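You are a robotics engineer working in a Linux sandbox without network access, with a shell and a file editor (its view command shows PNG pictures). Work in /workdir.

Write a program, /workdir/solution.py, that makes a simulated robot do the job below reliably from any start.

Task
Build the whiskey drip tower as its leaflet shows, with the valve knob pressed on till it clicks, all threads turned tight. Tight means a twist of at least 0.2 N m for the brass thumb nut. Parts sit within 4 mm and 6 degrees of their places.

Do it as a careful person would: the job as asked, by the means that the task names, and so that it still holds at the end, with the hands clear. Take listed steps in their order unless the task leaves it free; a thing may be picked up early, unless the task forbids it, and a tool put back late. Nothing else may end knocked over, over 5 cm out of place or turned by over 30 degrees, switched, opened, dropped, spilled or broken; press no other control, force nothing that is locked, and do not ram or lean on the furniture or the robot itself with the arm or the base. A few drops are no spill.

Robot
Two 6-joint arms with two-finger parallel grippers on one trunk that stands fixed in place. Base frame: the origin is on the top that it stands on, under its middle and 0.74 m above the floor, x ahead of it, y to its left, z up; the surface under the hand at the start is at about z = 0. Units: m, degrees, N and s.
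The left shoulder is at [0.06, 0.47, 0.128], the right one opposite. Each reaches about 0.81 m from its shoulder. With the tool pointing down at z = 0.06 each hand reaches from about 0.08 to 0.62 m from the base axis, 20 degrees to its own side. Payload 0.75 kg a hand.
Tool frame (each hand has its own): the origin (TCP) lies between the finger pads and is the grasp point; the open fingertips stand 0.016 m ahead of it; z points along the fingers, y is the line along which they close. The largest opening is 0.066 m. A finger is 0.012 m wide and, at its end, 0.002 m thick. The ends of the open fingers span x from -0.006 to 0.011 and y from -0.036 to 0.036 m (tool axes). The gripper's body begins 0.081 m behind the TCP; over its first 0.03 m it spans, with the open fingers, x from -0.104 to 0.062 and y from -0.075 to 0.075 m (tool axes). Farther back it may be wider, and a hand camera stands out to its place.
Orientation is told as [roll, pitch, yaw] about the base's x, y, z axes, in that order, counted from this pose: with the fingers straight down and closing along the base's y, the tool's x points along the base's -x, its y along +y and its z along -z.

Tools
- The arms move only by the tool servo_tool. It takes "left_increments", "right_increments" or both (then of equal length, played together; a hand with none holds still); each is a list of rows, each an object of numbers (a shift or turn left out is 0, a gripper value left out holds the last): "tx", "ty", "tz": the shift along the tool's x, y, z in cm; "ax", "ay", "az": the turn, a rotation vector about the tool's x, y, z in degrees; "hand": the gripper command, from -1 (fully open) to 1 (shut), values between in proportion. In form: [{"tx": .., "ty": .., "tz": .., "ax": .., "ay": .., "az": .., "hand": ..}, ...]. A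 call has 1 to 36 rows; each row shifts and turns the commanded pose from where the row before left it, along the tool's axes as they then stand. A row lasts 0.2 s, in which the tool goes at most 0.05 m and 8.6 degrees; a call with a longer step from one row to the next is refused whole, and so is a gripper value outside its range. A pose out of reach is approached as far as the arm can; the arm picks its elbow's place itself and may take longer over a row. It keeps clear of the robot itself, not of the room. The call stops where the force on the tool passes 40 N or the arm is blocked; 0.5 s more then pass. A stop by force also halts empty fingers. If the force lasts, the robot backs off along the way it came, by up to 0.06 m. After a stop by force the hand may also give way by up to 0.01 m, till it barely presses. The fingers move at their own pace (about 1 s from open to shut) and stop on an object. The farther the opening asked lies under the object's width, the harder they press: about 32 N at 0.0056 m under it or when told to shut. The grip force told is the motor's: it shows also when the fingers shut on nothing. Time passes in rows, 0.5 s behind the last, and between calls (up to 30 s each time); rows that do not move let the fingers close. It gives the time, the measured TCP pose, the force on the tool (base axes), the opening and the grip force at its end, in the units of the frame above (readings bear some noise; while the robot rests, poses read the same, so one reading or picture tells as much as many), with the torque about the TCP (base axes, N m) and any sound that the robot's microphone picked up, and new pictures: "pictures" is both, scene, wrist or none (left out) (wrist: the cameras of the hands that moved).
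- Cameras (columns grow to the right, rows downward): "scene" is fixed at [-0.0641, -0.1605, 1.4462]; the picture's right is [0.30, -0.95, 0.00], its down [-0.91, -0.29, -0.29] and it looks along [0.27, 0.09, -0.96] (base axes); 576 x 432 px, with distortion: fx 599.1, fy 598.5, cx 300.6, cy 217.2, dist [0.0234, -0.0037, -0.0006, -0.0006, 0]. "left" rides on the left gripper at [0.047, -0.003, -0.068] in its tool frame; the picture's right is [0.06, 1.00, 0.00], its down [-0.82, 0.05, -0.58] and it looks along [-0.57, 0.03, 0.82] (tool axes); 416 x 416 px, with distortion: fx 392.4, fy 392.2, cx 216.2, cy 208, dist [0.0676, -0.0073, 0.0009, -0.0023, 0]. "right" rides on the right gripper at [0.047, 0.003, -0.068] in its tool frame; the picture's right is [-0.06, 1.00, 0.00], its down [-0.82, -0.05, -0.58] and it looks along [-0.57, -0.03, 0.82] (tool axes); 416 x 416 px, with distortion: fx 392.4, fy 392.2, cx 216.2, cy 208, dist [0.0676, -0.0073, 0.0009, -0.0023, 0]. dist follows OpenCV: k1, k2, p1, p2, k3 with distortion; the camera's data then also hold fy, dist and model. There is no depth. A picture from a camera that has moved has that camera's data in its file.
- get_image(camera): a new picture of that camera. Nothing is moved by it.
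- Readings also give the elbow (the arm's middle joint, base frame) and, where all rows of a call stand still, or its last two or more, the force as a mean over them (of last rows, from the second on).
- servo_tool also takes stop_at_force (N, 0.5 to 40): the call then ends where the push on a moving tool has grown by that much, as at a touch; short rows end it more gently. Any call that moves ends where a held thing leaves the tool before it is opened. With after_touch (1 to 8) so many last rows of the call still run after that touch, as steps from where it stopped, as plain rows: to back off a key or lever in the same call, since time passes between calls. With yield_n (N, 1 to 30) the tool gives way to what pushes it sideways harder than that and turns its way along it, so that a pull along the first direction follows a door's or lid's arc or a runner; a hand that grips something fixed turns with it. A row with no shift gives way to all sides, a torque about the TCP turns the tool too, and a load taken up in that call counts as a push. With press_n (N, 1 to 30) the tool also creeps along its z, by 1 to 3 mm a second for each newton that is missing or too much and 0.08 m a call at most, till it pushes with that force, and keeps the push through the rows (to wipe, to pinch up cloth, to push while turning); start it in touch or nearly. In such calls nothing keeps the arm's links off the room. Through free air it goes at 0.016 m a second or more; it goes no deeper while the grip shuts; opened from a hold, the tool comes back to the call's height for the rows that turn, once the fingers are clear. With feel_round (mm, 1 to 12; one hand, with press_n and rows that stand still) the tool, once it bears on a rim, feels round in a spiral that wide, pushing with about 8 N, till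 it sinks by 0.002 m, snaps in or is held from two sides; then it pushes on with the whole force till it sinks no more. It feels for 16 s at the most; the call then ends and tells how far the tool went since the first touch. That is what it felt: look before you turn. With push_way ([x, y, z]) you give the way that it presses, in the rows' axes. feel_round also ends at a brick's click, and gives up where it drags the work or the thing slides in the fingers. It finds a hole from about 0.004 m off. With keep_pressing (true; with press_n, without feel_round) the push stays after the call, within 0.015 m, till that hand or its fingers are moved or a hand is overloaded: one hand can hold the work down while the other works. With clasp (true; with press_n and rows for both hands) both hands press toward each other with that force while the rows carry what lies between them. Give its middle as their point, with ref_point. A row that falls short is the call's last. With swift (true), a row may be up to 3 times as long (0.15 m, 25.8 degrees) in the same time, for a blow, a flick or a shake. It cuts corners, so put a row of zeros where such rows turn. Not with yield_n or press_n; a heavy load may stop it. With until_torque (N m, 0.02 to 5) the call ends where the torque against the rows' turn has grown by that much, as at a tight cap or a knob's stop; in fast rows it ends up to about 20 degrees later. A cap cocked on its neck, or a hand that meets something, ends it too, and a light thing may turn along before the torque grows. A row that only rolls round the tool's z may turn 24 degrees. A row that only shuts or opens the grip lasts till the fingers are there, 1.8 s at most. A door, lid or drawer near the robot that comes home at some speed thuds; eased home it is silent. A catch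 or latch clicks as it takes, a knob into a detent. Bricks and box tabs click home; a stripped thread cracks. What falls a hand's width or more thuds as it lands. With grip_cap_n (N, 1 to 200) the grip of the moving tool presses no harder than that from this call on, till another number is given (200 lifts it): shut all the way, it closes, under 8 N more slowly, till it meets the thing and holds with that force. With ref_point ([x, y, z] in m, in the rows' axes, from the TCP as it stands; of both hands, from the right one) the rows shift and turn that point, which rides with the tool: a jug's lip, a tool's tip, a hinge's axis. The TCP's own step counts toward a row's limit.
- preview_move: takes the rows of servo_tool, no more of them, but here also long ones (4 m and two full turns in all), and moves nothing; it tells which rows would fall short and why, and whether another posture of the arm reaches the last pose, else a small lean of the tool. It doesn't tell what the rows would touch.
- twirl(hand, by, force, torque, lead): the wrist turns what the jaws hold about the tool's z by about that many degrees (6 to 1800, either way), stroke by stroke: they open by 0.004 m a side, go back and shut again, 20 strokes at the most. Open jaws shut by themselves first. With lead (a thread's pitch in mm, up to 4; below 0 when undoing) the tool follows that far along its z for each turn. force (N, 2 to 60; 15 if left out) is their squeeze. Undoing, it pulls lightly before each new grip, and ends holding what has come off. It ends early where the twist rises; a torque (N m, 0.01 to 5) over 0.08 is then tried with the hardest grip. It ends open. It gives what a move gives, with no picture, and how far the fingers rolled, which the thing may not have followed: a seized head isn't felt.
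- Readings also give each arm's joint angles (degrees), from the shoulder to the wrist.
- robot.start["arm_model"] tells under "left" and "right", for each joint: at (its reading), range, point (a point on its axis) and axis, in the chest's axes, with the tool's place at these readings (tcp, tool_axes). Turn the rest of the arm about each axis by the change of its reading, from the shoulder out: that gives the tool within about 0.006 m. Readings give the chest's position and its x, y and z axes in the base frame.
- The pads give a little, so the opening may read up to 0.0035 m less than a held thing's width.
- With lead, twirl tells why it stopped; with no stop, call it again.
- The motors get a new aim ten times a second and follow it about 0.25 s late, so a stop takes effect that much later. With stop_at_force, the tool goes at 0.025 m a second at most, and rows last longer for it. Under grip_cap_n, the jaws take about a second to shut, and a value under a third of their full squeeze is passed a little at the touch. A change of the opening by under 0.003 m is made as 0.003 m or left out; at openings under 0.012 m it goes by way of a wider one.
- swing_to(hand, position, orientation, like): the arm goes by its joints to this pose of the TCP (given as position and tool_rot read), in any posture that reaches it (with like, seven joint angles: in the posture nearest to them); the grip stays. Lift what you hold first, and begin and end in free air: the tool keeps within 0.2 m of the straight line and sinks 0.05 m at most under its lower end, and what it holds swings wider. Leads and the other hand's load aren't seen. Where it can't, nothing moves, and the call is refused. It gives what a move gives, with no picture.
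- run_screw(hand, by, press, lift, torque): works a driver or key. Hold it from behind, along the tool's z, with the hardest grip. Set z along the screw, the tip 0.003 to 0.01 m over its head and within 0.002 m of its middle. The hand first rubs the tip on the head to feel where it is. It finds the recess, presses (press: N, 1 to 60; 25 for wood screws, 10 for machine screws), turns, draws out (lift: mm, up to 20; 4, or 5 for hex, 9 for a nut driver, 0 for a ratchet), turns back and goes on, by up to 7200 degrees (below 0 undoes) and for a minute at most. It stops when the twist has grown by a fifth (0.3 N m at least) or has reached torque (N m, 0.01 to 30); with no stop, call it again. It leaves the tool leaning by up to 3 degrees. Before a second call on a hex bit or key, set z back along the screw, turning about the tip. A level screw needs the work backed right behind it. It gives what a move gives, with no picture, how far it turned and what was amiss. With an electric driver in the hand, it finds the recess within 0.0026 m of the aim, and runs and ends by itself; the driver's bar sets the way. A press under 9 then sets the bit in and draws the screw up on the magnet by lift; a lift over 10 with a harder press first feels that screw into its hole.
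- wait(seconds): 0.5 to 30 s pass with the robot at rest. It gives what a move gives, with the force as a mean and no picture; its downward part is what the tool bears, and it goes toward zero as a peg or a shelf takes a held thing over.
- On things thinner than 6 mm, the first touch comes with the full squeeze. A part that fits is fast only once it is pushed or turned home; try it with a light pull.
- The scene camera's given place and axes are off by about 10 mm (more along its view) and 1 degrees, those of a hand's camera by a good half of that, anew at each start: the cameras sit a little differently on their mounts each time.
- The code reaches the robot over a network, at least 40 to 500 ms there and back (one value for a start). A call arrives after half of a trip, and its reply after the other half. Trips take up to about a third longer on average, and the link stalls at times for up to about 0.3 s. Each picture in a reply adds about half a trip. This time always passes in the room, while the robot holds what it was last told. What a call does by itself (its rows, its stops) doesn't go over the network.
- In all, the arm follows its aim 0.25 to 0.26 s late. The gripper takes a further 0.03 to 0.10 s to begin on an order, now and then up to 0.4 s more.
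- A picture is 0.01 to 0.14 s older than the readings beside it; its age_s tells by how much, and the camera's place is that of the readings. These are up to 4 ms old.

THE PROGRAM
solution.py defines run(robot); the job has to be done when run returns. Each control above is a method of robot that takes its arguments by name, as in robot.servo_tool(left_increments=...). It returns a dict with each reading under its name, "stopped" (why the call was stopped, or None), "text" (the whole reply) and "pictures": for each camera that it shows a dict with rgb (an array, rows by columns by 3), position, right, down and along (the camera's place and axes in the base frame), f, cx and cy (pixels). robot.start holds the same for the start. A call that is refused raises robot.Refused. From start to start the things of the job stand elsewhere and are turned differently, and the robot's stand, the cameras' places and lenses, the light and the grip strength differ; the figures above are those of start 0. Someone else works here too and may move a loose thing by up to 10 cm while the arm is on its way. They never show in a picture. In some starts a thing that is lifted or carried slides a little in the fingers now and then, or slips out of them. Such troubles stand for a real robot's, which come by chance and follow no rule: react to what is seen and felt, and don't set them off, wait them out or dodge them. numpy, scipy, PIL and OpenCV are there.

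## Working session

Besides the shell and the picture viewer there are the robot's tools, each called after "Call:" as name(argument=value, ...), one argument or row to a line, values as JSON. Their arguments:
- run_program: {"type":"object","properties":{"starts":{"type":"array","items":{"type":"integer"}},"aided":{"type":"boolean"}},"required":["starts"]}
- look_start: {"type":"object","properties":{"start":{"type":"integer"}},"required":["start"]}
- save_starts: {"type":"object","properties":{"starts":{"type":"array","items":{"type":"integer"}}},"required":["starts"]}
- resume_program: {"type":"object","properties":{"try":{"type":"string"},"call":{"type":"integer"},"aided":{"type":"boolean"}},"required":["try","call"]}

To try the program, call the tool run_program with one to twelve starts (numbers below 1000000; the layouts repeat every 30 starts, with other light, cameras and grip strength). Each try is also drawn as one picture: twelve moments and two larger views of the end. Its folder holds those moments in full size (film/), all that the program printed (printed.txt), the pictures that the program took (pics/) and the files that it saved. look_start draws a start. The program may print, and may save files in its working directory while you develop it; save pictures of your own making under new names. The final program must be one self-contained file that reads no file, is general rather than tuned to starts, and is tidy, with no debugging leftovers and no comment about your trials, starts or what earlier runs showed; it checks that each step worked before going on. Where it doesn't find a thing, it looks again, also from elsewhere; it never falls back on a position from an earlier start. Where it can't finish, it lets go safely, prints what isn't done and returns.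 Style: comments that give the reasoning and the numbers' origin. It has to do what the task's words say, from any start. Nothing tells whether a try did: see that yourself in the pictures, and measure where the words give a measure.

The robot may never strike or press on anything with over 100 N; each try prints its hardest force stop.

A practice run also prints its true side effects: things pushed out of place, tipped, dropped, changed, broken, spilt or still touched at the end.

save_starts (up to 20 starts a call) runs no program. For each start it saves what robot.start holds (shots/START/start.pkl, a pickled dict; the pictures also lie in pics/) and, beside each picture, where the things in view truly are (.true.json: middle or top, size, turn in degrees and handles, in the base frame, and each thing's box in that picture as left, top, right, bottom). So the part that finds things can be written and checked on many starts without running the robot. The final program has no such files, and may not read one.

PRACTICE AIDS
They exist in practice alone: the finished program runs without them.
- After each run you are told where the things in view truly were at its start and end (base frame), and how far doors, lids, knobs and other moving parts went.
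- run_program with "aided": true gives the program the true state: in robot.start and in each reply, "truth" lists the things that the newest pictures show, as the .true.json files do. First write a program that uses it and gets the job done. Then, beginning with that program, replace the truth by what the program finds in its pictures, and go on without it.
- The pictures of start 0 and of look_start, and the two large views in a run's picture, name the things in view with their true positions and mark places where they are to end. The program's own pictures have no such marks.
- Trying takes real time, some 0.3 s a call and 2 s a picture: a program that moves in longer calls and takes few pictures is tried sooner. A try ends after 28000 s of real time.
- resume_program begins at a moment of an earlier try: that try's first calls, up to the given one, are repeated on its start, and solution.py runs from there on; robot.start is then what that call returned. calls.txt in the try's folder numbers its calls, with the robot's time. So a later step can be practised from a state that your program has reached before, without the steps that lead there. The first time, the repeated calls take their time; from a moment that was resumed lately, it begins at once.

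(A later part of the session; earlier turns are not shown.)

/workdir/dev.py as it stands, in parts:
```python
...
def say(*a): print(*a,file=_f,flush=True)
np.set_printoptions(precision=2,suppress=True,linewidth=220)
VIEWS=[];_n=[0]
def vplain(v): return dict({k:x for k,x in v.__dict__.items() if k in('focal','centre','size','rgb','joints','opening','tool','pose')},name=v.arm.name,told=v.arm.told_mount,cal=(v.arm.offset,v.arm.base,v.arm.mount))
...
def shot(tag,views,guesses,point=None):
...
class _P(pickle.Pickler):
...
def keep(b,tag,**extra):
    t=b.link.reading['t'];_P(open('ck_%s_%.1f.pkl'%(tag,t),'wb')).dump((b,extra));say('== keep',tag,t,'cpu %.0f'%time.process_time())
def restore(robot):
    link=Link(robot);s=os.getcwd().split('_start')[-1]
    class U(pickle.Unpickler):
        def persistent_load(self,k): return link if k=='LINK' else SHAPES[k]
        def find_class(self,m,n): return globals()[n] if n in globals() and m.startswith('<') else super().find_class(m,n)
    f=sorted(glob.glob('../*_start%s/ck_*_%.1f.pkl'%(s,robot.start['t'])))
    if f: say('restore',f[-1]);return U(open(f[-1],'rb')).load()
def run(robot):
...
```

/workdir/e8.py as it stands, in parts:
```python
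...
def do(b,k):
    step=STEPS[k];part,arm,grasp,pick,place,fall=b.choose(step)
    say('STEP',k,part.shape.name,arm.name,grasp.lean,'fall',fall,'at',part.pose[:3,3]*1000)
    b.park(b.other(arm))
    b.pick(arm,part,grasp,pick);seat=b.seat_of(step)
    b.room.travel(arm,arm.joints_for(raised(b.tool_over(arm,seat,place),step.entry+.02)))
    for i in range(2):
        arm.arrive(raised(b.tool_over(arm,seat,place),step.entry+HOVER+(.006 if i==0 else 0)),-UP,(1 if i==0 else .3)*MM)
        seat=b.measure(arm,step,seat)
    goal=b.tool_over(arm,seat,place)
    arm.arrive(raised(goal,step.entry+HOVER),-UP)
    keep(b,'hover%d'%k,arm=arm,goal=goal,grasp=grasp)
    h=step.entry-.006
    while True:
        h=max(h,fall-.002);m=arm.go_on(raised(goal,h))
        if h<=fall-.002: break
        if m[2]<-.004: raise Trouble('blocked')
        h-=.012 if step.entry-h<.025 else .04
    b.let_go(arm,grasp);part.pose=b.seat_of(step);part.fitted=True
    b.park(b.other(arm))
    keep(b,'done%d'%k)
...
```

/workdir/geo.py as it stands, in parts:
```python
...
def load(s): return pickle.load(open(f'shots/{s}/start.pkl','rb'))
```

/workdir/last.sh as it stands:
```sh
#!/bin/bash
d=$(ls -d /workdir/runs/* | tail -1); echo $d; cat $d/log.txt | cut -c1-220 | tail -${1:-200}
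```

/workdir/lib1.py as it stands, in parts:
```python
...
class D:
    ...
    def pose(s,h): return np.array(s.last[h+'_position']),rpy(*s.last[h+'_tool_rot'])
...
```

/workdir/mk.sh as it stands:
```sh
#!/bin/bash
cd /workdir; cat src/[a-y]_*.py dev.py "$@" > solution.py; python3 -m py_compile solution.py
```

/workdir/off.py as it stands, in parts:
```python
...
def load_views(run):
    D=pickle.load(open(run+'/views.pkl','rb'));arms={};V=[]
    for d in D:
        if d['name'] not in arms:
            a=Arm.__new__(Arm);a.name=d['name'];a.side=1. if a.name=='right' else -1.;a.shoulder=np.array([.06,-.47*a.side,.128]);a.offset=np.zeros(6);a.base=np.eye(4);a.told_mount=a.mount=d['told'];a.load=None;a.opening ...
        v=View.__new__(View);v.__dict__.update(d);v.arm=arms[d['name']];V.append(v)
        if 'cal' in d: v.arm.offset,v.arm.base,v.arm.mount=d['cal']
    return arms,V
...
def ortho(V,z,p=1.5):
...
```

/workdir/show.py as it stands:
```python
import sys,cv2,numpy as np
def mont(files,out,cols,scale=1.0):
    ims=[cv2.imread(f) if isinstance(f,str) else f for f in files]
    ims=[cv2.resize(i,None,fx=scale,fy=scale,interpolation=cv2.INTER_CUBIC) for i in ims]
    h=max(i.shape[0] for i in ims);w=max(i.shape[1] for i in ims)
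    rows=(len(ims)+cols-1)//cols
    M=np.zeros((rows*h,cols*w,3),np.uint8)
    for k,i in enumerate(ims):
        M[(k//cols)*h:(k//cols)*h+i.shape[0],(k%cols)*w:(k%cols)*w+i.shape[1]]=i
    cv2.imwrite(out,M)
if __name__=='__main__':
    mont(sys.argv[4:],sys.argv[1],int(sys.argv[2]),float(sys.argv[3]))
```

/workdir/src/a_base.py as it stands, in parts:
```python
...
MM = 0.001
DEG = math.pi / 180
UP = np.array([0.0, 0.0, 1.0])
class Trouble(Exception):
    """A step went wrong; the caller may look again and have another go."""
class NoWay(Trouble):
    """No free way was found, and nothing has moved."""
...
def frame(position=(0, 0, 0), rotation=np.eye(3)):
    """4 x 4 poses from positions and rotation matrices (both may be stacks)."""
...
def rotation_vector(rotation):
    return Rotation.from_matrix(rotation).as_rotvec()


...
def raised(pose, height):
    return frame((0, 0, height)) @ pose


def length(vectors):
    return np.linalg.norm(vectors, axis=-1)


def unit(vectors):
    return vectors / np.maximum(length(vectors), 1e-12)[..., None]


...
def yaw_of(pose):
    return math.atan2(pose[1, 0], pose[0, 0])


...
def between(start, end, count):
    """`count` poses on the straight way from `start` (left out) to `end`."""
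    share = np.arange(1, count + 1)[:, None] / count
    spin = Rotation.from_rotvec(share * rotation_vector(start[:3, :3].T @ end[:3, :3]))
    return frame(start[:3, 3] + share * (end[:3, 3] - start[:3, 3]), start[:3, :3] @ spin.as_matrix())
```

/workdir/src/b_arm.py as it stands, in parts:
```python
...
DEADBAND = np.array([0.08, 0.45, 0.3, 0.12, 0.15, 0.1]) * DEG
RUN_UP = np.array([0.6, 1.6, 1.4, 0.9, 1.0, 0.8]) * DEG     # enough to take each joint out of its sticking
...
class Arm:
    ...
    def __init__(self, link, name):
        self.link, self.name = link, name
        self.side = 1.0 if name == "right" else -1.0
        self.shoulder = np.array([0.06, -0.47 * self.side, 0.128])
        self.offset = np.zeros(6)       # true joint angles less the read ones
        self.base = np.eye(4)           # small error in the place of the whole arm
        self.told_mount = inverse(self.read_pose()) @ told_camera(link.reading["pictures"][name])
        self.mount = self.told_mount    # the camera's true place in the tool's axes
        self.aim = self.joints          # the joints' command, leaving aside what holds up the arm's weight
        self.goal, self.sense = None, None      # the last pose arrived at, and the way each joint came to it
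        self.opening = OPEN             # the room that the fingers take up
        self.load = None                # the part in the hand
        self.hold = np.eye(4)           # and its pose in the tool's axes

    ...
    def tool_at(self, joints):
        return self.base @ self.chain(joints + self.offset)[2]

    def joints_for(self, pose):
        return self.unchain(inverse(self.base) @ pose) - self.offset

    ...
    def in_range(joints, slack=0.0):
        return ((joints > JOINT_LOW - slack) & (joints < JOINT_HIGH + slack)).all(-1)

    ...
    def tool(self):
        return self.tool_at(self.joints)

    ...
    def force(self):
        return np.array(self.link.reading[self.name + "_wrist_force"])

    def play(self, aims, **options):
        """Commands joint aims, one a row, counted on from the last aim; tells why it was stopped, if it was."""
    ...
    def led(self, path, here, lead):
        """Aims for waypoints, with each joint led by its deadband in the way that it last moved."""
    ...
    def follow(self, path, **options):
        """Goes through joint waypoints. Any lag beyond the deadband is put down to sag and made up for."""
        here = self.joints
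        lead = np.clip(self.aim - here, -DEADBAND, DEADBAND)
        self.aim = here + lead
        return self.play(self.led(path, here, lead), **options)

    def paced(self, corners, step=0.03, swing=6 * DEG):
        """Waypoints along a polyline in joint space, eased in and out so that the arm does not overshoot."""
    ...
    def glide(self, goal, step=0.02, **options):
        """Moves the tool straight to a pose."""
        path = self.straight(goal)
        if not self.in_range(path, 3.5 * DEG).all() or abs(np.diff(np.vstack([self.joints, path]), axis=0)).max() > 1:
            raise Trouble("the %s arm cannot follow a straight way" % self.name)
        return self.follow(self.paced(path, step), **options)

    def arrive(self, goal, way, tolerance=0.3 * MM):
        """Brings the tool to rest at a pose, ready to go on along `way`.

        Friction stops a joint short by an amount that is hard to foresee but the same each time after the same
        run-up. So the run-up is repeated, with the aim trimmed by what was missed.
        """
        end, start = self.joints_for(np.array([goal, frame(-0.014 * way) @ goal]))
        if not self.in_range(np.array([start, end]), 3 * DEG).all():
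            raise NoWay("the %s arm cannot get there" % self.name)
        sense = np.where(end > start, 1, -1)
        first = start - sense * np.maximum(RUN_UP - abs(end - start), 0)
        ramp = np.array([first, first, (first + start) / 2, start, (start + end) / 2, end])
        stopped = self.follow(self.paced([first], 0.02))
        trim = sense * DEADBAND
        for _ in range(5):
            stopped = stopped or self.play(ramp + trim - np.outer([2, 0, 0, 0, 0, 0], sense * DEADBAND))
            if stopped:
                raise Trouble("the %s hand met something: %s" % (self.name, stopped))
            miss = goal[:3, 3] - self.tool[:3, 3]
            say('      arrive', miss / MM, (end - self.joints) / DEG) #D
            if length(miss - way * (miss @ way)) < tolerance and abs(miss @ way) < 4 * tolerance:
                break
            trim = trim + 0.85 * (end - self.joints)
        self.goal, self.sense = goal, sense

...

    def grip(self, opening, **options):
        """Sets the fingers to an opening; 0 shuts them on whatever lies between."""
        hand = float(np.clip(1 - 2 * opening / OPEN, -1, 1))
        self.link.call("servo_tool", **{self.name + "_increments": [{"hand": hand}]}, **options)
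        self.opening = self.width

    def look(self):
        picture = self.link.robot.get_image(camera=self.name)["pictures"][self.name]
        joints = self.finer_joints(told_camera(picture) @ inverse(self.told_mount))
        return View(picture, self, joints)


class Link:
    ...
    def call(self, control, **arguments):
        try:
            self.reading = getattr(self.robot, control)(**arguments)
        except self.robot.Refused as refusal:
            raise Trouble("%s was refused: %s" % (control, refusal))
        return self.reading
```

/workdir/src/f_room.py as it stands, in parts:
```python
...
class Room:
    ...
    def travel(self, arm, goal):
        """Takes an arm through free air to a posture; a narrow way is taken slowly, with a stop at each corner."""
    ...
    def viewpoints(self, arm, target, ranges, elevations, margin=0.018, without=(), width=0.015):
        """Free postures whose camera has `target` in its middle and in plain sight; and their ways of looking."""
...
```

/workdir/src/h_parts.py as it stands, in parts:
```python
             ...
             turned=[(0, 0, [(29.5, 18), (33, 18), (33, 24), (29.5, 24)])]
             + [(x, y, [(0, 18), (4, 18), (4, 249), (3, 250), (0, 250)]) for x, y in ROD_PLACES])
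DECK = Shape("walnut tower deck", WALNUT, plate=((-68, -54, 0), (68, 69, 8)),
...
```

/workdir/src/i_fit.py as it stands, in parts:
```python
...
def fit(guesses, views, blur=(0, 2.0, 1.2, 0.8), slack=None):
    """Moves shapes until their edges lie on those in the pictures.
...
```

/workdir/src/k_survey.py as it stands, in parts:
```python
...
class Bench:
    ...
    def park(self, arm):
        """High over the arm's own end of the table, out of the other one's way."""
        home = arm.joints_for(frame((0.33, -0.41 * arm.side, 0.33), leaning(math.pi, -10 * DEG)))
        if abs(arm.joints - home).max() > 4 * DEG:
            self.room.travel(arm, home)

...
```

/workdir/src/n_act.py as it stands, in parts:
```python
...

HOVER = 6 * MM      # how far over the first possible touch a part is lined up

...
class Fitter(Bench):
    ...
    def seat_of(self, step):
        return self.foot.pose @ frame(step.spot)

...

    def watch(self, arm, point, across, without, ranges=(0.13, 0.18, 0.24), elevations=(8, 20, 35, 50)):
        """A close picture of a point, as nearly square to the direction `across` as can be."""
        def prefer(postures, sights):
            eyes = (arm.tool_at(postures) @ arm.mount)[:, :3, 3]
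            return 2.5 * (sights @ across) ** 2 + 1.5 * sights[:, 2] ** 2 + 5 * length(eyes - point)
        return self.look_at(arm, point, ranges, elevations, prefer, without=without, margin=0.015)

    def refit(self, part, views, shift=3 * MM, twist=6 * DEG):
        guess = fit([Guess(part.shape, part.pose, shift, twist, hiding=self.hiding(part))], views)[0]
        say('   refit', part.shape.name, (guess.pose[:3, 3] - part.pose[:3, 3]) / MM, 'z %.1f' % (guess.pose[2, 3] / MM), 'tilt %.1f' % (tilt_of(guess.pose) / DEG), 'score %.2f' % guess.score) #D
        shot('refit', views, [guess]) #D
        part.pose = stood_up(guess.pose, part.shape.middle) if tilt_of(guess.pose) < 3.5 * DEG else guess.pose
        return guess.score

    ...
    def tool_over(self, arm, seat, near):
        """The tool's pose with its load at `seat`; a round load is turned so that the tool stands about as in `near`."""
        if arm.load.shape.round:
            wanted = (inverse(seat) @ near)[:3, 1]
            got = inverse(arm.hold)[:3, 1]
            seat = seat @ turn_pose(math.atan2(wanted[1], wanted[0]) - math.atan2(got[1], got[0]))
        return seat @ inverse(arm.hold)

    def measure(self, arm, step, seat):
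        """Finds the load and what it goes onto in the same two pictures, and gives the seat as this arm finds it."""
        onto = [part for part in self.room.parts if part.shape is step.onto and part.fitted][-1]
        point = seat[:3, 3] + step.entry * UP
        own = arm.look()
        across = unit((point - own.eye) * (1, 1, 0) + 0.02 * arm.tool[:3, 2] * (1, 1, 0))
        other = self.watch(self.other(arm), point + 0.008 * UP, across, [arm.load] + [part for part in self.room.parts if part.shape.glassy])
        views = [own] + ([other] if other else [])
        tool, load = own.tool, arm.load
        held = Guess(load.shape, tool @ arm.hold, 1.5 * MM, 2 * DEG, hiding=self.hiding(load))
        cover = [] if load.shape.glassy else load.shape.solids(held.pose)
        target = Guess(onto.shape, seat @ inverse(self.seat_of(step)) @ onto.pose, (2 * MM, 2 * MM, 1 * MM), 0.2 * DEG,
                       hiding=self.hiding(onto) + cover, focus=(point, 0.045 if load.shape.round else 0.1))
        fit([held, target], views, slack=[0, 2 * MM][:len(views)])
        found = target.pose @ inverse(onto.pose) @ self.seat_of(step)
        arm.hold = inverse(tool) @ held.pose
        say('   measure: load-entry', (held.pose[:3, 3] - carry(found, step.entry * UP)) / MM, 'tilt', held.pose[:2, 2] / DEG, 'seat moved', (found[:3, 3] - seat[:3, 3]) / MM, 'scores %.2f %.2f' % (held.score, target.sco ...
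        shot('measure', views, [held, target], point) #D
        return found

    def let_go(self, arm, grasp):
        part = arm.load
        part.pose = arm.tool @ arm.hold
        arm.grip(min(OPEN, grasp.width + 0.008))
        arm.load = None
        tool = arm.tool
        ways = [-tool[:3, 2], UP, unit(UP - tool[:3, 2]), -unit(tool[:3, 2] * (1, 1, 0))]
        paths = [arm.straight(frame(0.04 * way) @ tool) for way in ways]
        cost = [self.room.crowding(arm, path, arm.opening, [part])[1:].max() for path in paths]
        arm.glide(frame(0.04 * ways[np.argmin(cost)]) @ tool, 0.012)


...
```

View /workdir/v/a.png

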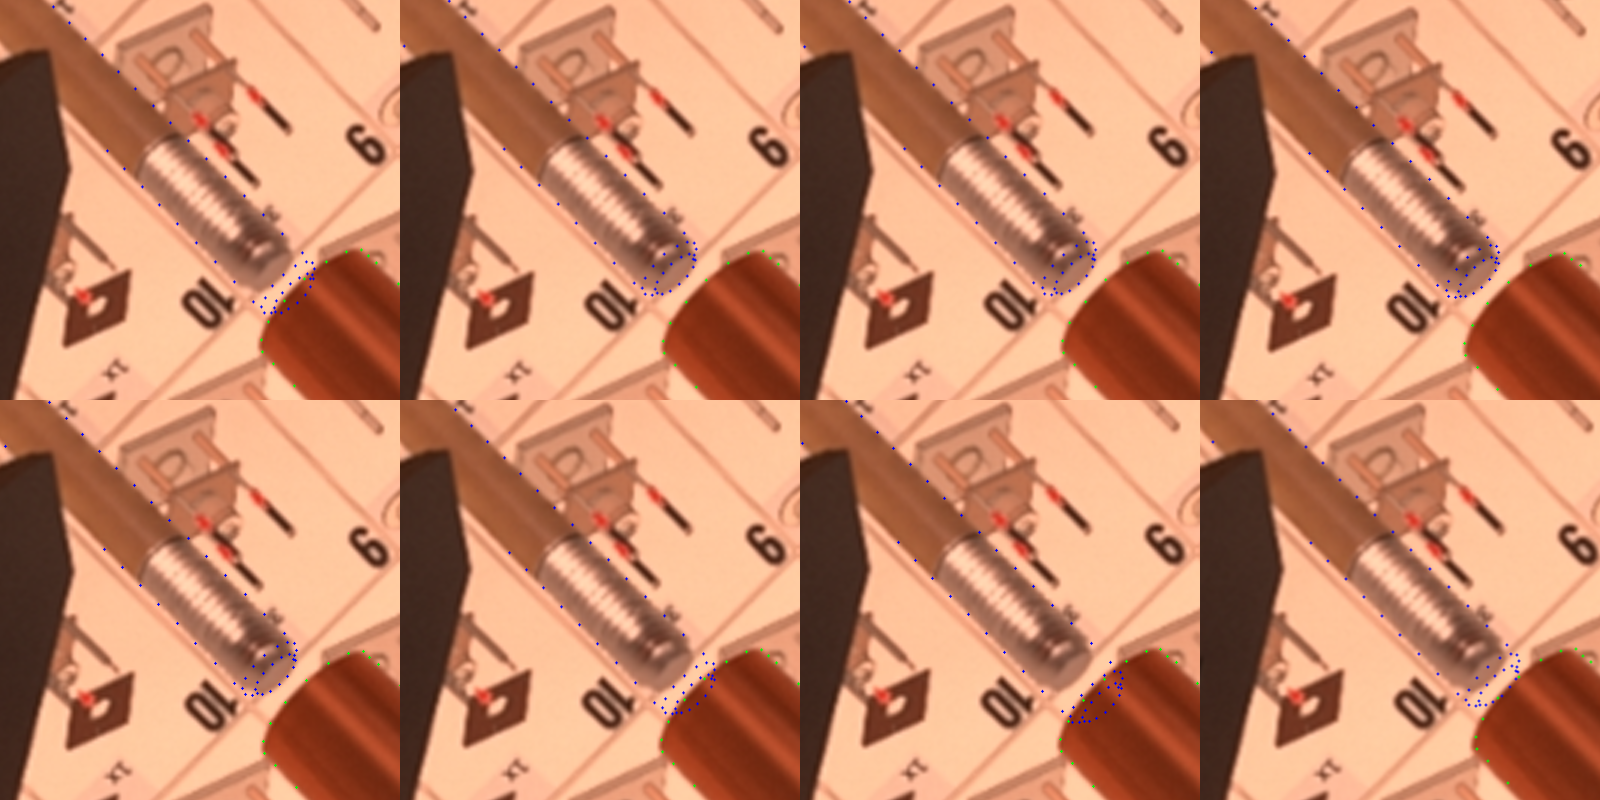

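```bash
cd /workdir && python3 - <<'EOF'
p='src/h_parts.py';s=open(p).read()
s=s.replace("(4, 249), (3, 250), (0, 250)","(4, 247), (2.8, 250), (0, 250)");open(p,'w').write(s)
p='src/b_arm.py';s=open(p).read()
a=s.index("    def arrive(");b=s.index("    def grip(")
s=s[:a]+'''    def arrive(self, goal, way, tolerance=0.7 * MM):
        """Brings the tool to rest at a pose, ready to go on along `way`.

        Friction stops a joint short by an amount that is hard to foresee but, to half a millimetre, the same
        after the same run-up. So the run-up is repeated, with the aim trimmed by the mean of what was missed.
        """
        end, start = self.joints_for(np.array([goal, frame(-0.014 * way) @ goal]))
        if not self.in_range(np.array([start, end]), 3 * DEG).all():
            raise NoWay("the %s arm cannot get there" % self.name)
        sense = np.where(end > start, 1, -1)
        first = start - sense * np.maximum(RUN_UP - abs(end - start), 0)
        ramp = np.vstack([first - 2 * sense * DEADBAND, np.linspace(first, end, 7)])
        self.expect(self.follow(self.paced([first], 0.02)))
        trim = sense * DEADBAND
        for gain in (0.8, 0.55, 0.4, 0.3):
            self.expect(self.play(ramp + trim))
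            miss = goal[:3, 3] - self.tool[:3, 3]
            say('      arrive', miss / MM, (end - self.joints) / DEG) #D
            trim = trim + (0.9 if length(miss) > 2.5 * MM else gain) * (end - self.joints)
            if length(miss - way * (miss @ way)) < tolerance and abs(miss @ way) < 3 * tolerance:
                break
        self.goal, self.sense, self.trim = goal, sense, (trim + self.aim - end) / 2 - sense * DEADBAND

    def expect(self, stopped):
        if stopped:
            raise Trouble("the %s arm was stopped: %s" % (self.name, stopped))

    def go_on(self, goal, step=0.008, **options):
        """Goes straight on from the last arrival with the same trim; tells why it was stopped, if it was."""
        size = max(length(goal[:3, 3] - self.goal[:3, 3]) / step,
                   length(rotation_vector(self.goal[:3, :3].T @ goal[:3, :3])) / (5 * DEG))
        path = self.joints_for(np.r_[self.goal[None], between(self.goal, goal, 1 + int(size))])
        if not self.in_range(path, 4 * DEG).all():
            raise NoWay("the %s arm cannot go on" % self.name)
        aims = self.led(path[1:], path[0], self.sense * DEADBAND)
        stopped = self.play(aims + self.trim, **options)
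        self.goal, self.sense = goal, np.sign(aims[-1] - path[-1])
        say('      go_on', (goal[:3, 3] - self.tool[:3, 3]) / MM, 'F', self.force, stopped or '') #D
        if stopped:
            self.stay()
        return stopped

    def stay(self):
        """Takes the tool's present pose as the last arrival, after the robot has moved it by its own feeling."""
        self.aim, self.goal = self.joints, self.tool
        self.trim = -self.sense * DEADBAND

    def press(self, way, force, rows=4, **options):
        """Lets the robot creep along `way` until it pushes with a force."""
        before = self.tool #D
        reading = self.link.call("servo_tool", **{self.name + "_increments": [{"tz": 0.0}] * rows}, press_n=force,
                                 push_way=[float(part) for part in way @ self.tool[:3, :3]], **options)
        say('      press', (self.tool[:3, 3] - before[:3, 3]) / MM, 'F', self.force, reading['stopped'] or '', extra(reading)) #D
        self.stay()
        return reading["stopped"]

'''+s[b:]
s=s.replace('''        self.goal, self.sense = None, None      # the last pose arrived at, and the way each joint came to it
''','''        # The last pose arrived at, the way each joint came to it, and the trim of the aim that it took.
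        self.goal, self.sense, self.trim = self.tool, np.zeros(6), np.zeros(6)
''')
open(p,'w').write(s)

p='src/n_act.py';s=open(p).read()
a=s.index("    def watch(");b=s.index("    def refit(")
s=s[:a]+'''    def watch(self, arm, point, without, ranges=(0.13, 0.18, 0.24), elevations=(8, 20, 35, 50)):
        """Two close pictures of a point, from ways as nearly level and as nearly square to each other as can be."""
        postures, sights = self.room.viewpoints(arm, point, ranges, elevations, 0.015, without)
        eyes = (arm.tool_at(postures) @ arm.mount)[:, :3, 3]
        level = unit(sights * (1, 1, 0))
        cost = 1.5 * sights[:, 2] ** 2 + 5 * length(eyes - point) + 0.1 * abs(postures[:, 3])
        alike = 3 * (level @ level.T) ** 2 + 0.15 * abs(postures[:, None] - postures).max(-1)
        views = []
        ahead = (cost + alike).min(1, initial=np.inf)
        for _ in range(min(6, len(postures))):
            best = np.argmin(cost + ahead + 0.15 * abs(postures - arm.joints).max(1))
            cost[best] = np.inf
            try:
                self.room.travel(arm, postures[best])
            except NoWay:
                continue
            views.append(arm.look())
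            ahead = alike[best]
            if len(views) == 2:
                break
        return views

'''+s[b:]
s=s.replace('''        own = arm.look()
        across = unit((point - own.eye) * (1, 1, 0) + 0.02 * arm.tool[:3, 2] * (1, 1, 0))
        other = self.watch(self.other(arm), point + 0.008 * UP, across, [arm.load] + [part for part in self.room.parts if part.shape.glassy])
        views = [own] + ([other] if other else [])
''','''        others = self.watch(self.other(arm), point + 0.008 * UP,
                            [arm.load] + [part for part in self.room.parts if part.shape.glassy])
        own = arm.look()
        views = [own] + others
''')
s=s.replace("slack=[0, 2 * MM][:len(views)]","slack=[0] + [2 * MM] * len(others)")
s=s.replace("shot('measure', views,","shot('measure', fit.views,")
s=s.replace("len(views), 'yaw","[round(yaw_of(v.pose[:, [2, 0, 1]]) / DEG) for v in views], 'yaw")
s=s.replace("HOVER = 6 * MM ","HOVER = 12 * MM ")
s=s.replace('''    def let_go(''','''    def height_over(self, arm, seat):
        return (arm.tool @ arm.hold)[2, 3] - seat[2, 3]

    def thread(self, arm, step, seat, near):
        """Lines the load up over its place and starts it on; gives the seat as this arm finds it."""
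        self.room.travel(arm, arm.joints_for(raised(self.tool_over(arm, seat, near), step.entry + 0.025)))
        for attempt in range(4):
            arm.arrive(raised(self.tool_over(arm, seat, near), step.entry + HOVER), -UP, 1.5 * MM)
            seat = self.measure(arm, step, seat)
            self.park(self.other(arm))
            goal = self.tool_over(arm, seat, near)
            arm.arrive(raised(goal, step.entry + 4 * MM), -UP)
            keep(self, 'hover', arm=arm, goal=goal, seat=seat) #D
            depth = min(step.entry, 7 * MM)
            arm.go_on(raised(goal, step.entry - depth), 0.003)
            if self.height_over(arm, seat) > step.entry - depth + 3 * MM:
                arm.press(-UP, 3)
            if self.height_over(arm, seat) > step.entry - depth + 3 * MM:
                arm.press(-UP, 6, feel_round=3)
            if self.height_over(arm, seat) < step.entry - depth + 3 * MM:
                return seat
            arm.glide(raised(arm.tool, 0.02))
        raise Trouble("the %s does not go on" % step.shape.name)

    def lower(self, arm, seat, fall):
        """Takes a started load down to `fall` over its seat."""
        for _ in range(12):
            left = self.height_over(arm, seat) - fall
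            if left < 5 * MM:
                break
            arm.go_on(raised(arm.goal, -min(left - 2 * MM, 0.04)))
            if self.height_over(arm, seat) - fall > left - 2 * MM:
                break
        if not fall:
            arm.press(-UP, 3)
        say('   lowered to', (self.height_over(arm, seat) - fall) / MM) #D

    def let_go(''')
open(p,'w').write(s)
p='dev.py';s=open(p).read()
s=s.replace("VIEWS=[]","def extra(r): return ' | '.join(l for l in r['text'].split('\\n') if not l.startswith(('t:','left','right','chest')))[:400]\nVIEWS=[]")
s=s.replace("if f: say('restore',f[-1]);return U(open(f[-1],'rb')).load()","if f:\n        say('restore',f[-1]);b,x=U(open(f[-1],'rb')).load()\n        for a in b.arms: a.__dict__.setdefault('trim',np.zeros(6))\n        return b,x")
open(p,'w').write(s)
p='e8.py';s=open(p).read()
a=s.index("    b.room.travel(arm,arm.joints_for(raised(b.tool_over")
s=s[:a]+'''    seat=b.thread(arm,step,seat,place);b.lower(arm,seat,fall)
    b.let_go(arm,grasp);part.pose=b.seat_of(step);part.fitted=True
    b.park(arm)
    keep(b,'done%d'%k,k=k)
'''
open(p,'w').write(s)
EOF
cat > e9.py <<'EOF'
def run1(robot):
    b,x=restore(robot)
    for a in b.arms: b.park(a)
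    for k in range(x.get('k',0)+1,6): do(b,k)
EOF
./mk.sh e8.py e9.py
```

```text
(no output)
```

Call:
resume_program(
  try="016_start7",
  call=158,
)

```text
start 7: the program ran to its end; ended at 629 s after 104 calls; force stops 0; side effects: to low3 is still touched; picture: runs/020_start7/film.png
truly, at the start (base frame, m): tower foot middle [0.369, 0.011, 0.125], turned -87.0 degrees; catch flask middle [0.259, -0.189, 0.042], turned 158.0 degrees; short copper spacer middle [0.218, 0.176, 0.052], turned -94.0 degrees; long black spacer middle [0.27, 0.198, 0.062], turned -94.0 degrees; short copper spacer middle [0.221, 0.226, 0.052], turned -94.0 degrees; long black spacer middle [0.273, 0.248, 0.062], turned -94.0 degrees; short copper spacer middle [0.225, 0.276, 0.052], turned -94.0 degrees; long black spacer middle [0.277, 0.298, 0.062], turned -94.0 degrees; walnut tower deck middle [0.413, 0.354, 0.024], turned -94.0 degrees; walnut tower deck middle [0.403, 0.203, 0.024], turned -94.0 degrees; clear spice jar middle [0.518, -0.324, 0.043], turned -97.0 degrees; stem filter middle [0.349, -0.131, 0.047], turned 177.0 degrees; spice basket middle [0.533, -0.407, 0.036], turned -26.0 degrees; drip spreader middle [0.109, -0.337, 0.008], turned -162.0 degrees; amber whiskey tank middle [0.226, -0.011, 0.041], turned -83.0 degrees; valve rod middle [0.49, -0.27, 0.057], turned -90.0 degrees
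truly, at the end (base frame, m): tower foot middle [0.373, 0.014, 0.125], turned -88.0 degrees; catch flask middle [0.367, 0.014, 0.052], turned -82.0 degrees; short copper spacer middle [0.218, 0.177, 0.052], turned -94.0 degrees; long black spacer middle [0.27, 0.198, 0.062], turned -94.0 degrees; short copper spacer middle [0.326, 0.067, 0.062], turned 143.0 degrees; long black spacer middle [0.273, 0.248, 0.062], turned -94.0 degrees; short copper spacer middle [0.225, 0.277, 0.09], turned -93.0 degrees; long black spacer middle [0.277, 0.298, 0.062], turned -94.0 degrees; walnut tower deck middle [0.413, 0.354, 0.024], turned -94.0 degrees; walnut tower deck middle [0.403, 0.203, 0.024], turned -94.0 degrees; clear spice jar middle [0.518, -0.324, 0.043], turned -97.0 degrees; stem filter middle [0.349, -0.131, 0.047], turned 177.0 degrees; spice basket middle [0.533, -0.407, 0.036], turned -26.0 degrees; drip spreader middle [0.109, -0.337, 0.008], turned -162.0 degrees; amber whiskey tank middle [0.226, -0.011, 0.041], turned -83.0 degrees; valve rod middle [0.49, -0.27, 0.057], turned -90.0 degrees
```

```bash
cd /workdir && ./last.sh | grep -v '^      \[' | cut -c1-200 | sed 's/\] \[[-0-9. ]*\]$/]/'
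```

```text
/workdir/runs/020_start7
restore ../016_start7/ck_done0_350.2.pkl
STEP 1 short copper spacer left 50 fall 0 at [214.38 176.75   7.97]
   refit short copper spacer [-0.09 -0.44 -0.99] z 7.0 tilt 0.1 score 0.78
   refit short copper spacer [0.29 0.34 0.19] z 7.2 tilt 0.1 score 0.83
      arrive [ 2.23 -0.56  1.07]
      arrive [0.02 0.09 0.09]
      go_on [-0.53 -0.25  0.28] F [-0.8 -0.5  1.6] 
   gripped 14.399999999999999 33.2 [ 1.63  0.63 -1.49]
   in hand [ 0.11  0.06 -0.38] [ 0.08 -0.44  0.1 ] score 0.11
      arrive [-2.39  6.16 12.08]
      arrive [-0.23  0.22 -0.03]
   measure: load-entry [ 0.66  0.18 13.12] tilt [-0.15  0.03] seat moved [-0.39 -0.02 -0.74] scores 0.11 0.69 [-95, 60, 141] yaw -9.69
      arrive [ 0.16  0.71 -0.84]
      arrive [ 0.28  0.53 -0.54]
== keep hover 431.1 cpu 3
      go_on [ 0.11  0.07 -0.11] F [ 5.9 -5.8  2.2] 
      go_on [-0.46  0.42 -0.48] F [ 7.1 -5.3  1.9] 
      go_on [ -1.6   -0.04 -20.56] F [-1.   3.5 11.1] 
      go_on [ -5.19  -0.59 -59.81] F [-3.2  9.7 33.4] 
      press [-1.06 -0.4   0.17] F [-7.5  8.3 12.8]  
   lowered to 165.31482591837647
== keep done1 450.1 cpu 3
STEP 2 short copper spacer left 50 fall 0 at [217.66 226.77   7.71]
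   refit short copper spacer [ 0.3  -0.43 -0.19] z 7.5 tilt 0.5 score 0.84
   refit short copper spacer [ 0.36  0.51 -0.63] z 6.9 tilt 0.1 score 0.88
      arrive [0.55 1.2  0.47]
      arrive [-0.55 -0.24 -0.21]
      go_on [0.16 0.02 0.5 ] F [-1.  -0.6  2.3] 
   gripped 14.399999999999999 32.5 [ 0.54  0.16 -0.8 ]
   in hand [-0.11  0.61  0.36] [-0.17 -0.18 -0.2 ] score 0.75
      arrive [-1.57  3.64 10.51]
      arrive [-0.52  0.1   0.51]
   measure: load-entry [ 1.74  3.59 12.54] tilt [-0.28 -0.06] seat moved [-0.74 -3.23 -1.14] scores 0.85 0.53 [-123, 60, -21] yaw -50.17
      arrive [-1.07 -0.46  1.74]
      arrive [0.41 0.01 0.94]
== keep hover 525.1 cpu 5
      go_on [ 1.81 -1.4  -7.88] F [ 4.9 -3.2  6.3] 
      press [0. 0. 0.] F [ 3.  -2.9  4.9]  
      press [-0.59  0.52 -4.86] F [-2.2  0.2  3.3]  the left tool went since the first touch: [-0.0006, 0.0002, -0.0048]
      arrive [-3.35  2.25  7.75]
      arrive [-0.19  0.51  0.21]
   measure: load-entry [-1.85 -2.43 10.96] tilt [-1.18 -3.14] seat moved [ 4.17  6.83 -0.77] scores 0.62 0.64 [-125, 80, 0] yaw -50.23
      arrive [-0.3  -0.68  0.11]
      arrive [-0.08 -0.17  1.3 ]
== keep hover 579.3 cpu 5
      go_on [ 0.02 -0.37 -0.49] F [ 4.8 -3.9  1.7] 
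      go_on [-0.38  0.09 -1.93] F [ 3.8 -3.7  0.9] 
      go_on [ 0.01 -0.49 -5.66] F [-0.2  0.4  2.5] 
      go_on [-0.63 -0.33 -5.82] F [0.3 0.7 1.9] 
      go_on [-1.12  0.22 -6.49] F [-1.6  4.5  2.9] 
      go_on [-1.24  0.15 -5.66] F [-4.3  9.1  4.7] 
      go_on [-1.25  0.31 -5.11] F [-4.4  8.5  5.8] 
      press [-0.  -0.  -0.3] F [-4.7  7.9  4.5]  
   lowered to 1.1125391988954756
== keep done2 603.8 cpu 6
STEP 3 short copper spacer left 44 fall 0 at [220.94 276.62   7.54]
   refit short copper spacer [ 0.33 -0.07  0.29] z 7.8 tilt 1.6 score 0.85
   refit short copper spacer [ 0.2   1.09 -0.34] z 7.5 tilt 0.2 score 0.82
      arrive [-0.13  0.01  2.44]
      arrive [-0.44  0.07  0.95]
      go_on [-0.04 -0.21 -0.37] F [-1.5  0.   2.1] 
   gripped 14.399999999999999 33.0 [0.54 0.4  0.27]
   in hand [2.79 0.84 3.87] [-0.53  2.47 -0.46] score 0.69
Traceback (most recent call last):
  File "solution.py", line 1674, in run
    try: run1(robot)
         ~~~~^^^^^^^
  File "solution.py", line 1704, in run1
    for k in range(x.get('k',0)+1,6): do(b,k)
                                      ~~^^^^^
  File "solution.py", line 1697, in do
    seat=b.thread(arm,step,seat,place);b.lower(arm,seat,fall)
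  File "solution.py", line 1581, in thread
    self.room.travel(arm, arm.joints_for(raised(self.tool_over(arm, seat, near), step.entry + 0.025)))
    ~~~~~~~~~~~~~~~~^^^^^^^^^^^^^^^^^^^^^^^^^^^^^^^^^^^^^^^^^^^^^^^^^^^^^^^^^^^^^^^^^^^^^^^^^^^^^^^^^^
  File "solution.py", line 762, in travel
    corners = self.route(arm, arm.joints, goal, margin)
  File "solution.py", line 756, in route
    nodes = np.vstack([nodes, extra[free(extra)][:14]])
                                    ~~~~^^^^^^^
  File "solution.py", line 723, in free
    return self.gaps(arm, joints, load_balls=load_balls) >= needed
           ~~~~~~~~~^^^^^^^^^^^^^^^^^^^^^^^^^^^^^^^^^^^^
  File "solution.py", line 698, in gaps
    return self.ball_gaps(arm, joints, **options).min(-1)
           ~~~~~~~~~~~~~~^^^^^^^^^^^^^^^^^^^^^^^^
  File "solution.py", line 695, in ball_gaps
    return gaps.reshape(joints.shape[:-1] + (-1,))
           ~~~~~~~~~~~~^^^^^^^^^^^^^^^^^^^^^^^^^^^
ValueError: cannot reshape array of size 0 into shape (0,newaxis)
```

```bash
cd /workdir && cat > t15.py <<'EOF'
from off import *
ims=[]
for r in ('014_start7','014_start22'):
    arms,V=load_views('runs/'+r);ims.append(ortho(V,8,1.0)[130:850,80:1300])
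cv2.imwrite('v/a.png',np.vstack(ims))
EOF
python3 t15.py
```

```text
(no output)
```

View /workdir/v/a.png

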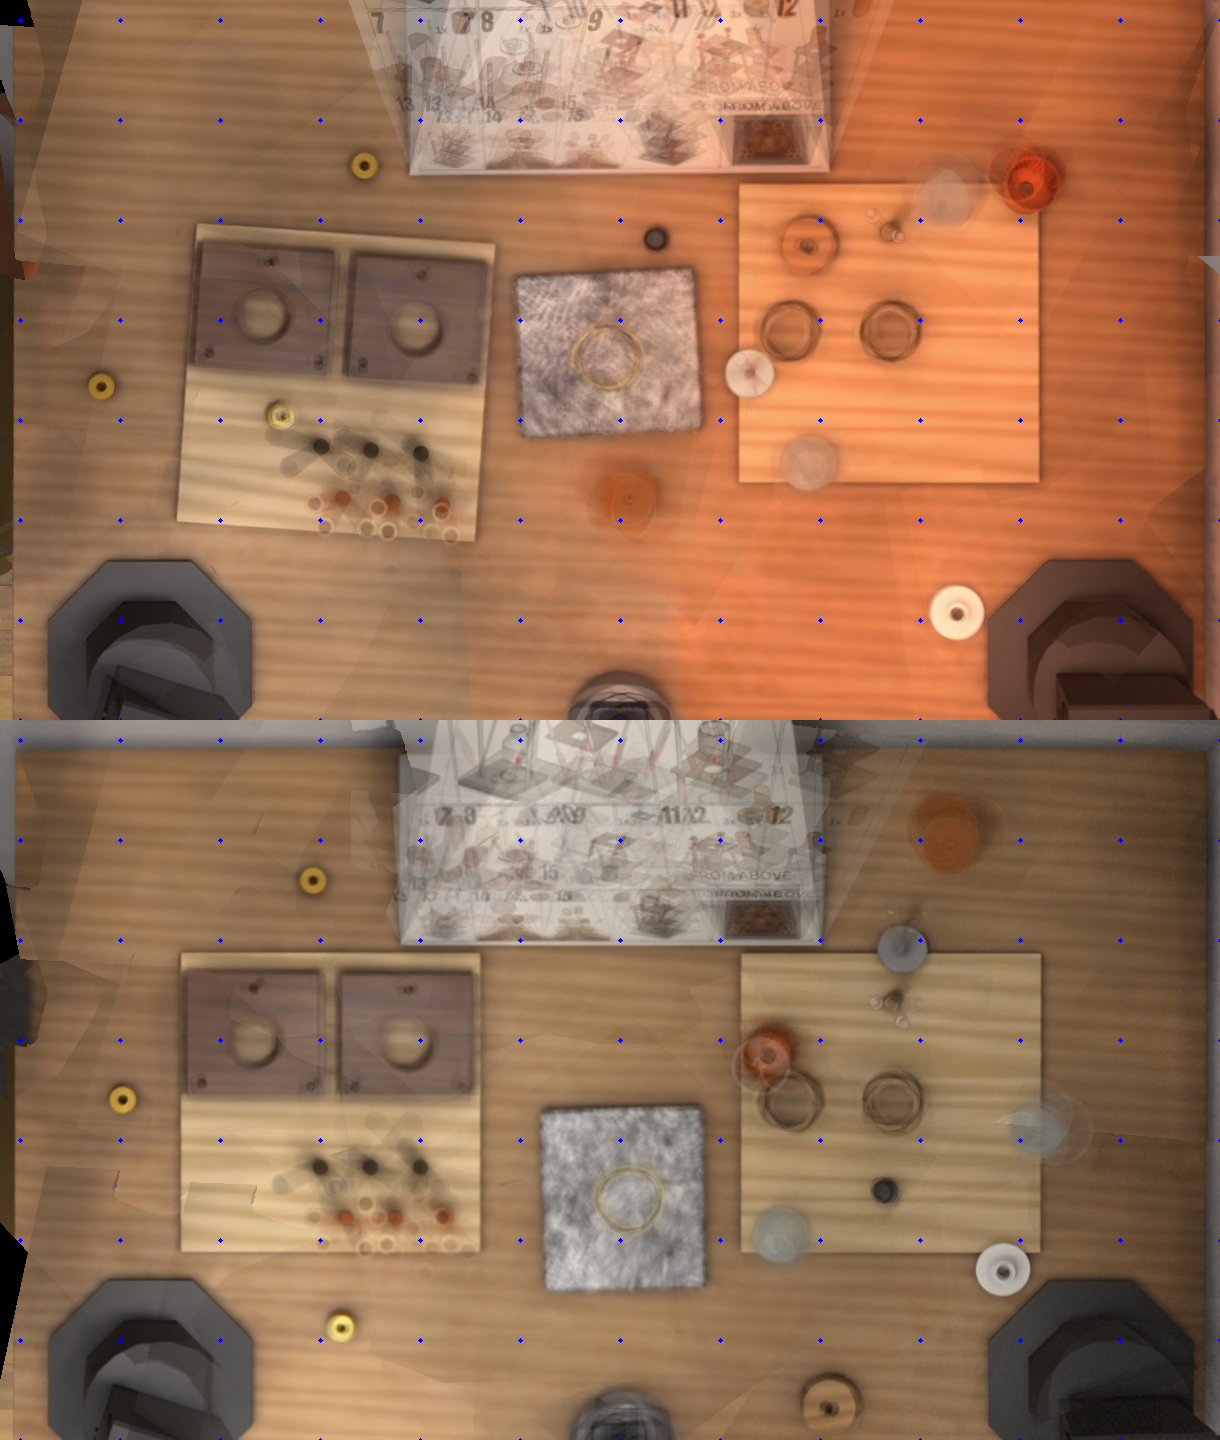

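```bash
cd /workdir && python3 - <<'EOF'
import json
r=[]
for s in range(30):
    T=json.load(open('shots/%d/pics/000_scene.true.json'%s))['things']
    r.append((s,[t['centre'][:2] for t in T if t['name']=='valve rod'],[t['centre'][:2]+[t['yaw']] for t in T if 'deck' in t['name']][:1]))
print(' | '.join('%d %s %s'%x for x in r))
EOF
python3 - <<'EOF'
import os
os.chdir('/workdir')
def sub(p,*pairs):
    s=open(p).read()
    for a,b in zip(pairs[::2],pairs[1::2]):
        assert a in s,(p,a)
        s=s.replace(a,b)
    open(p,'w').write(s)
open('ed.py','w').write('''def sub(p,*pairs):
    p='/workdir/'+p;s=open(p).read()
    for a,b in zip(pairs[::2],pairs[1::2]):
        assert s.count(a)==1,(p,s.count(a),a)
        s=s.replace(a,b)
    open(p,'w').write(s)
def cut(p,a,b,new):
    p='/workdir/'+p;s=open(p).read();i=s.index(a);j=s.index(b,i+1) if b else len(s)
    open(p,'w').write(s[:i]+new+s[j:])
''')
EOF
```

```text
0 [[0.49, -0.27]] [[0.458, 0.366, -90.0]] | 1 [[0.431, -0.319]] [[0.408, 0.316, -90.0]] | 2 [[0.49, -0.27]] [[0.458, 0.366, -90.0]] | 3 [[0.49, -0.27]] [[0.458, 0.366, -90.0]] | 4 [[0.49, -0.27]] [[0.416, 0.411, -86.0]] | 5 [[0.49, -0.27]] [[0.457, 0.366, -90.0]] | 6 [[0.49, -0.27]] [[0.451, 0.386, -90.0]] | 7 [[0.49, -0.27]] [[0.413, 0.354, -94.0]] | 8 [[0.49, -0.27]] [[0.458, 0.366, -90.0]] | 9 [[0.49, -0.27]] [[0.458, 0.366, -90.0]] | 10 [[0.49, -0.27]] [[0.458, 0.366, -90.0]] | 11 [[0.49, -0.27]] [[0.458, 0.366, -90.0]] | 12 [[0.49, -0.27]] [[0.45, 0.356, -93.0]] | 13 [[0.49, -0.27]] [[0.457, 0.366, -90.0]] | 14 [[0.49, -0.27]] [[0.458, 0.366, -90.0]] | 15 [[0.49, -0.27]] [[0.458, 0.366, -90.0]] | 16 [[0.49, -0.27]] [[0.458, 0.366, -90.0]] | 17 [[0.49, -0.32]] [[0.441, 0.302, -89.0]] | 18 [[0.49, -0.27]] [[0.452, 0.414, -91.0]] | 19 [[0.49, -0.27]] [[0.458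, 0.366, -90.0]] | 20 [[0.49, -0.27]] [[0.458, 0.366, -90.0]] | 21 [[0.49, -0.27]] [[0.458, 0.366, -90.0]] | 22 [[0.44, -0.27]] [[0.408, 0.366, -90.0]] | 23 [[0.49, -0.27]] [[0.458, 0.366, -90.0]] | 24 [[0.49, -0.27]] [[0.458, 0.366, -90.0]] | 25 [[0.49, -0.27]] [[0.458, 0.366, -90.0]] | 26 [[0.49, -0.27]] [[0.458, 0.366, -90.0]] | 27 [[0.49, -0.27]] [[0.458, 0.366, -90.0]] | 28 [[0.49, -0.27]] [[0.458, 0.366, -90.0]] | 29 [[0.49, -0.27]] [[0.458, 0.366, -90.0]]
```

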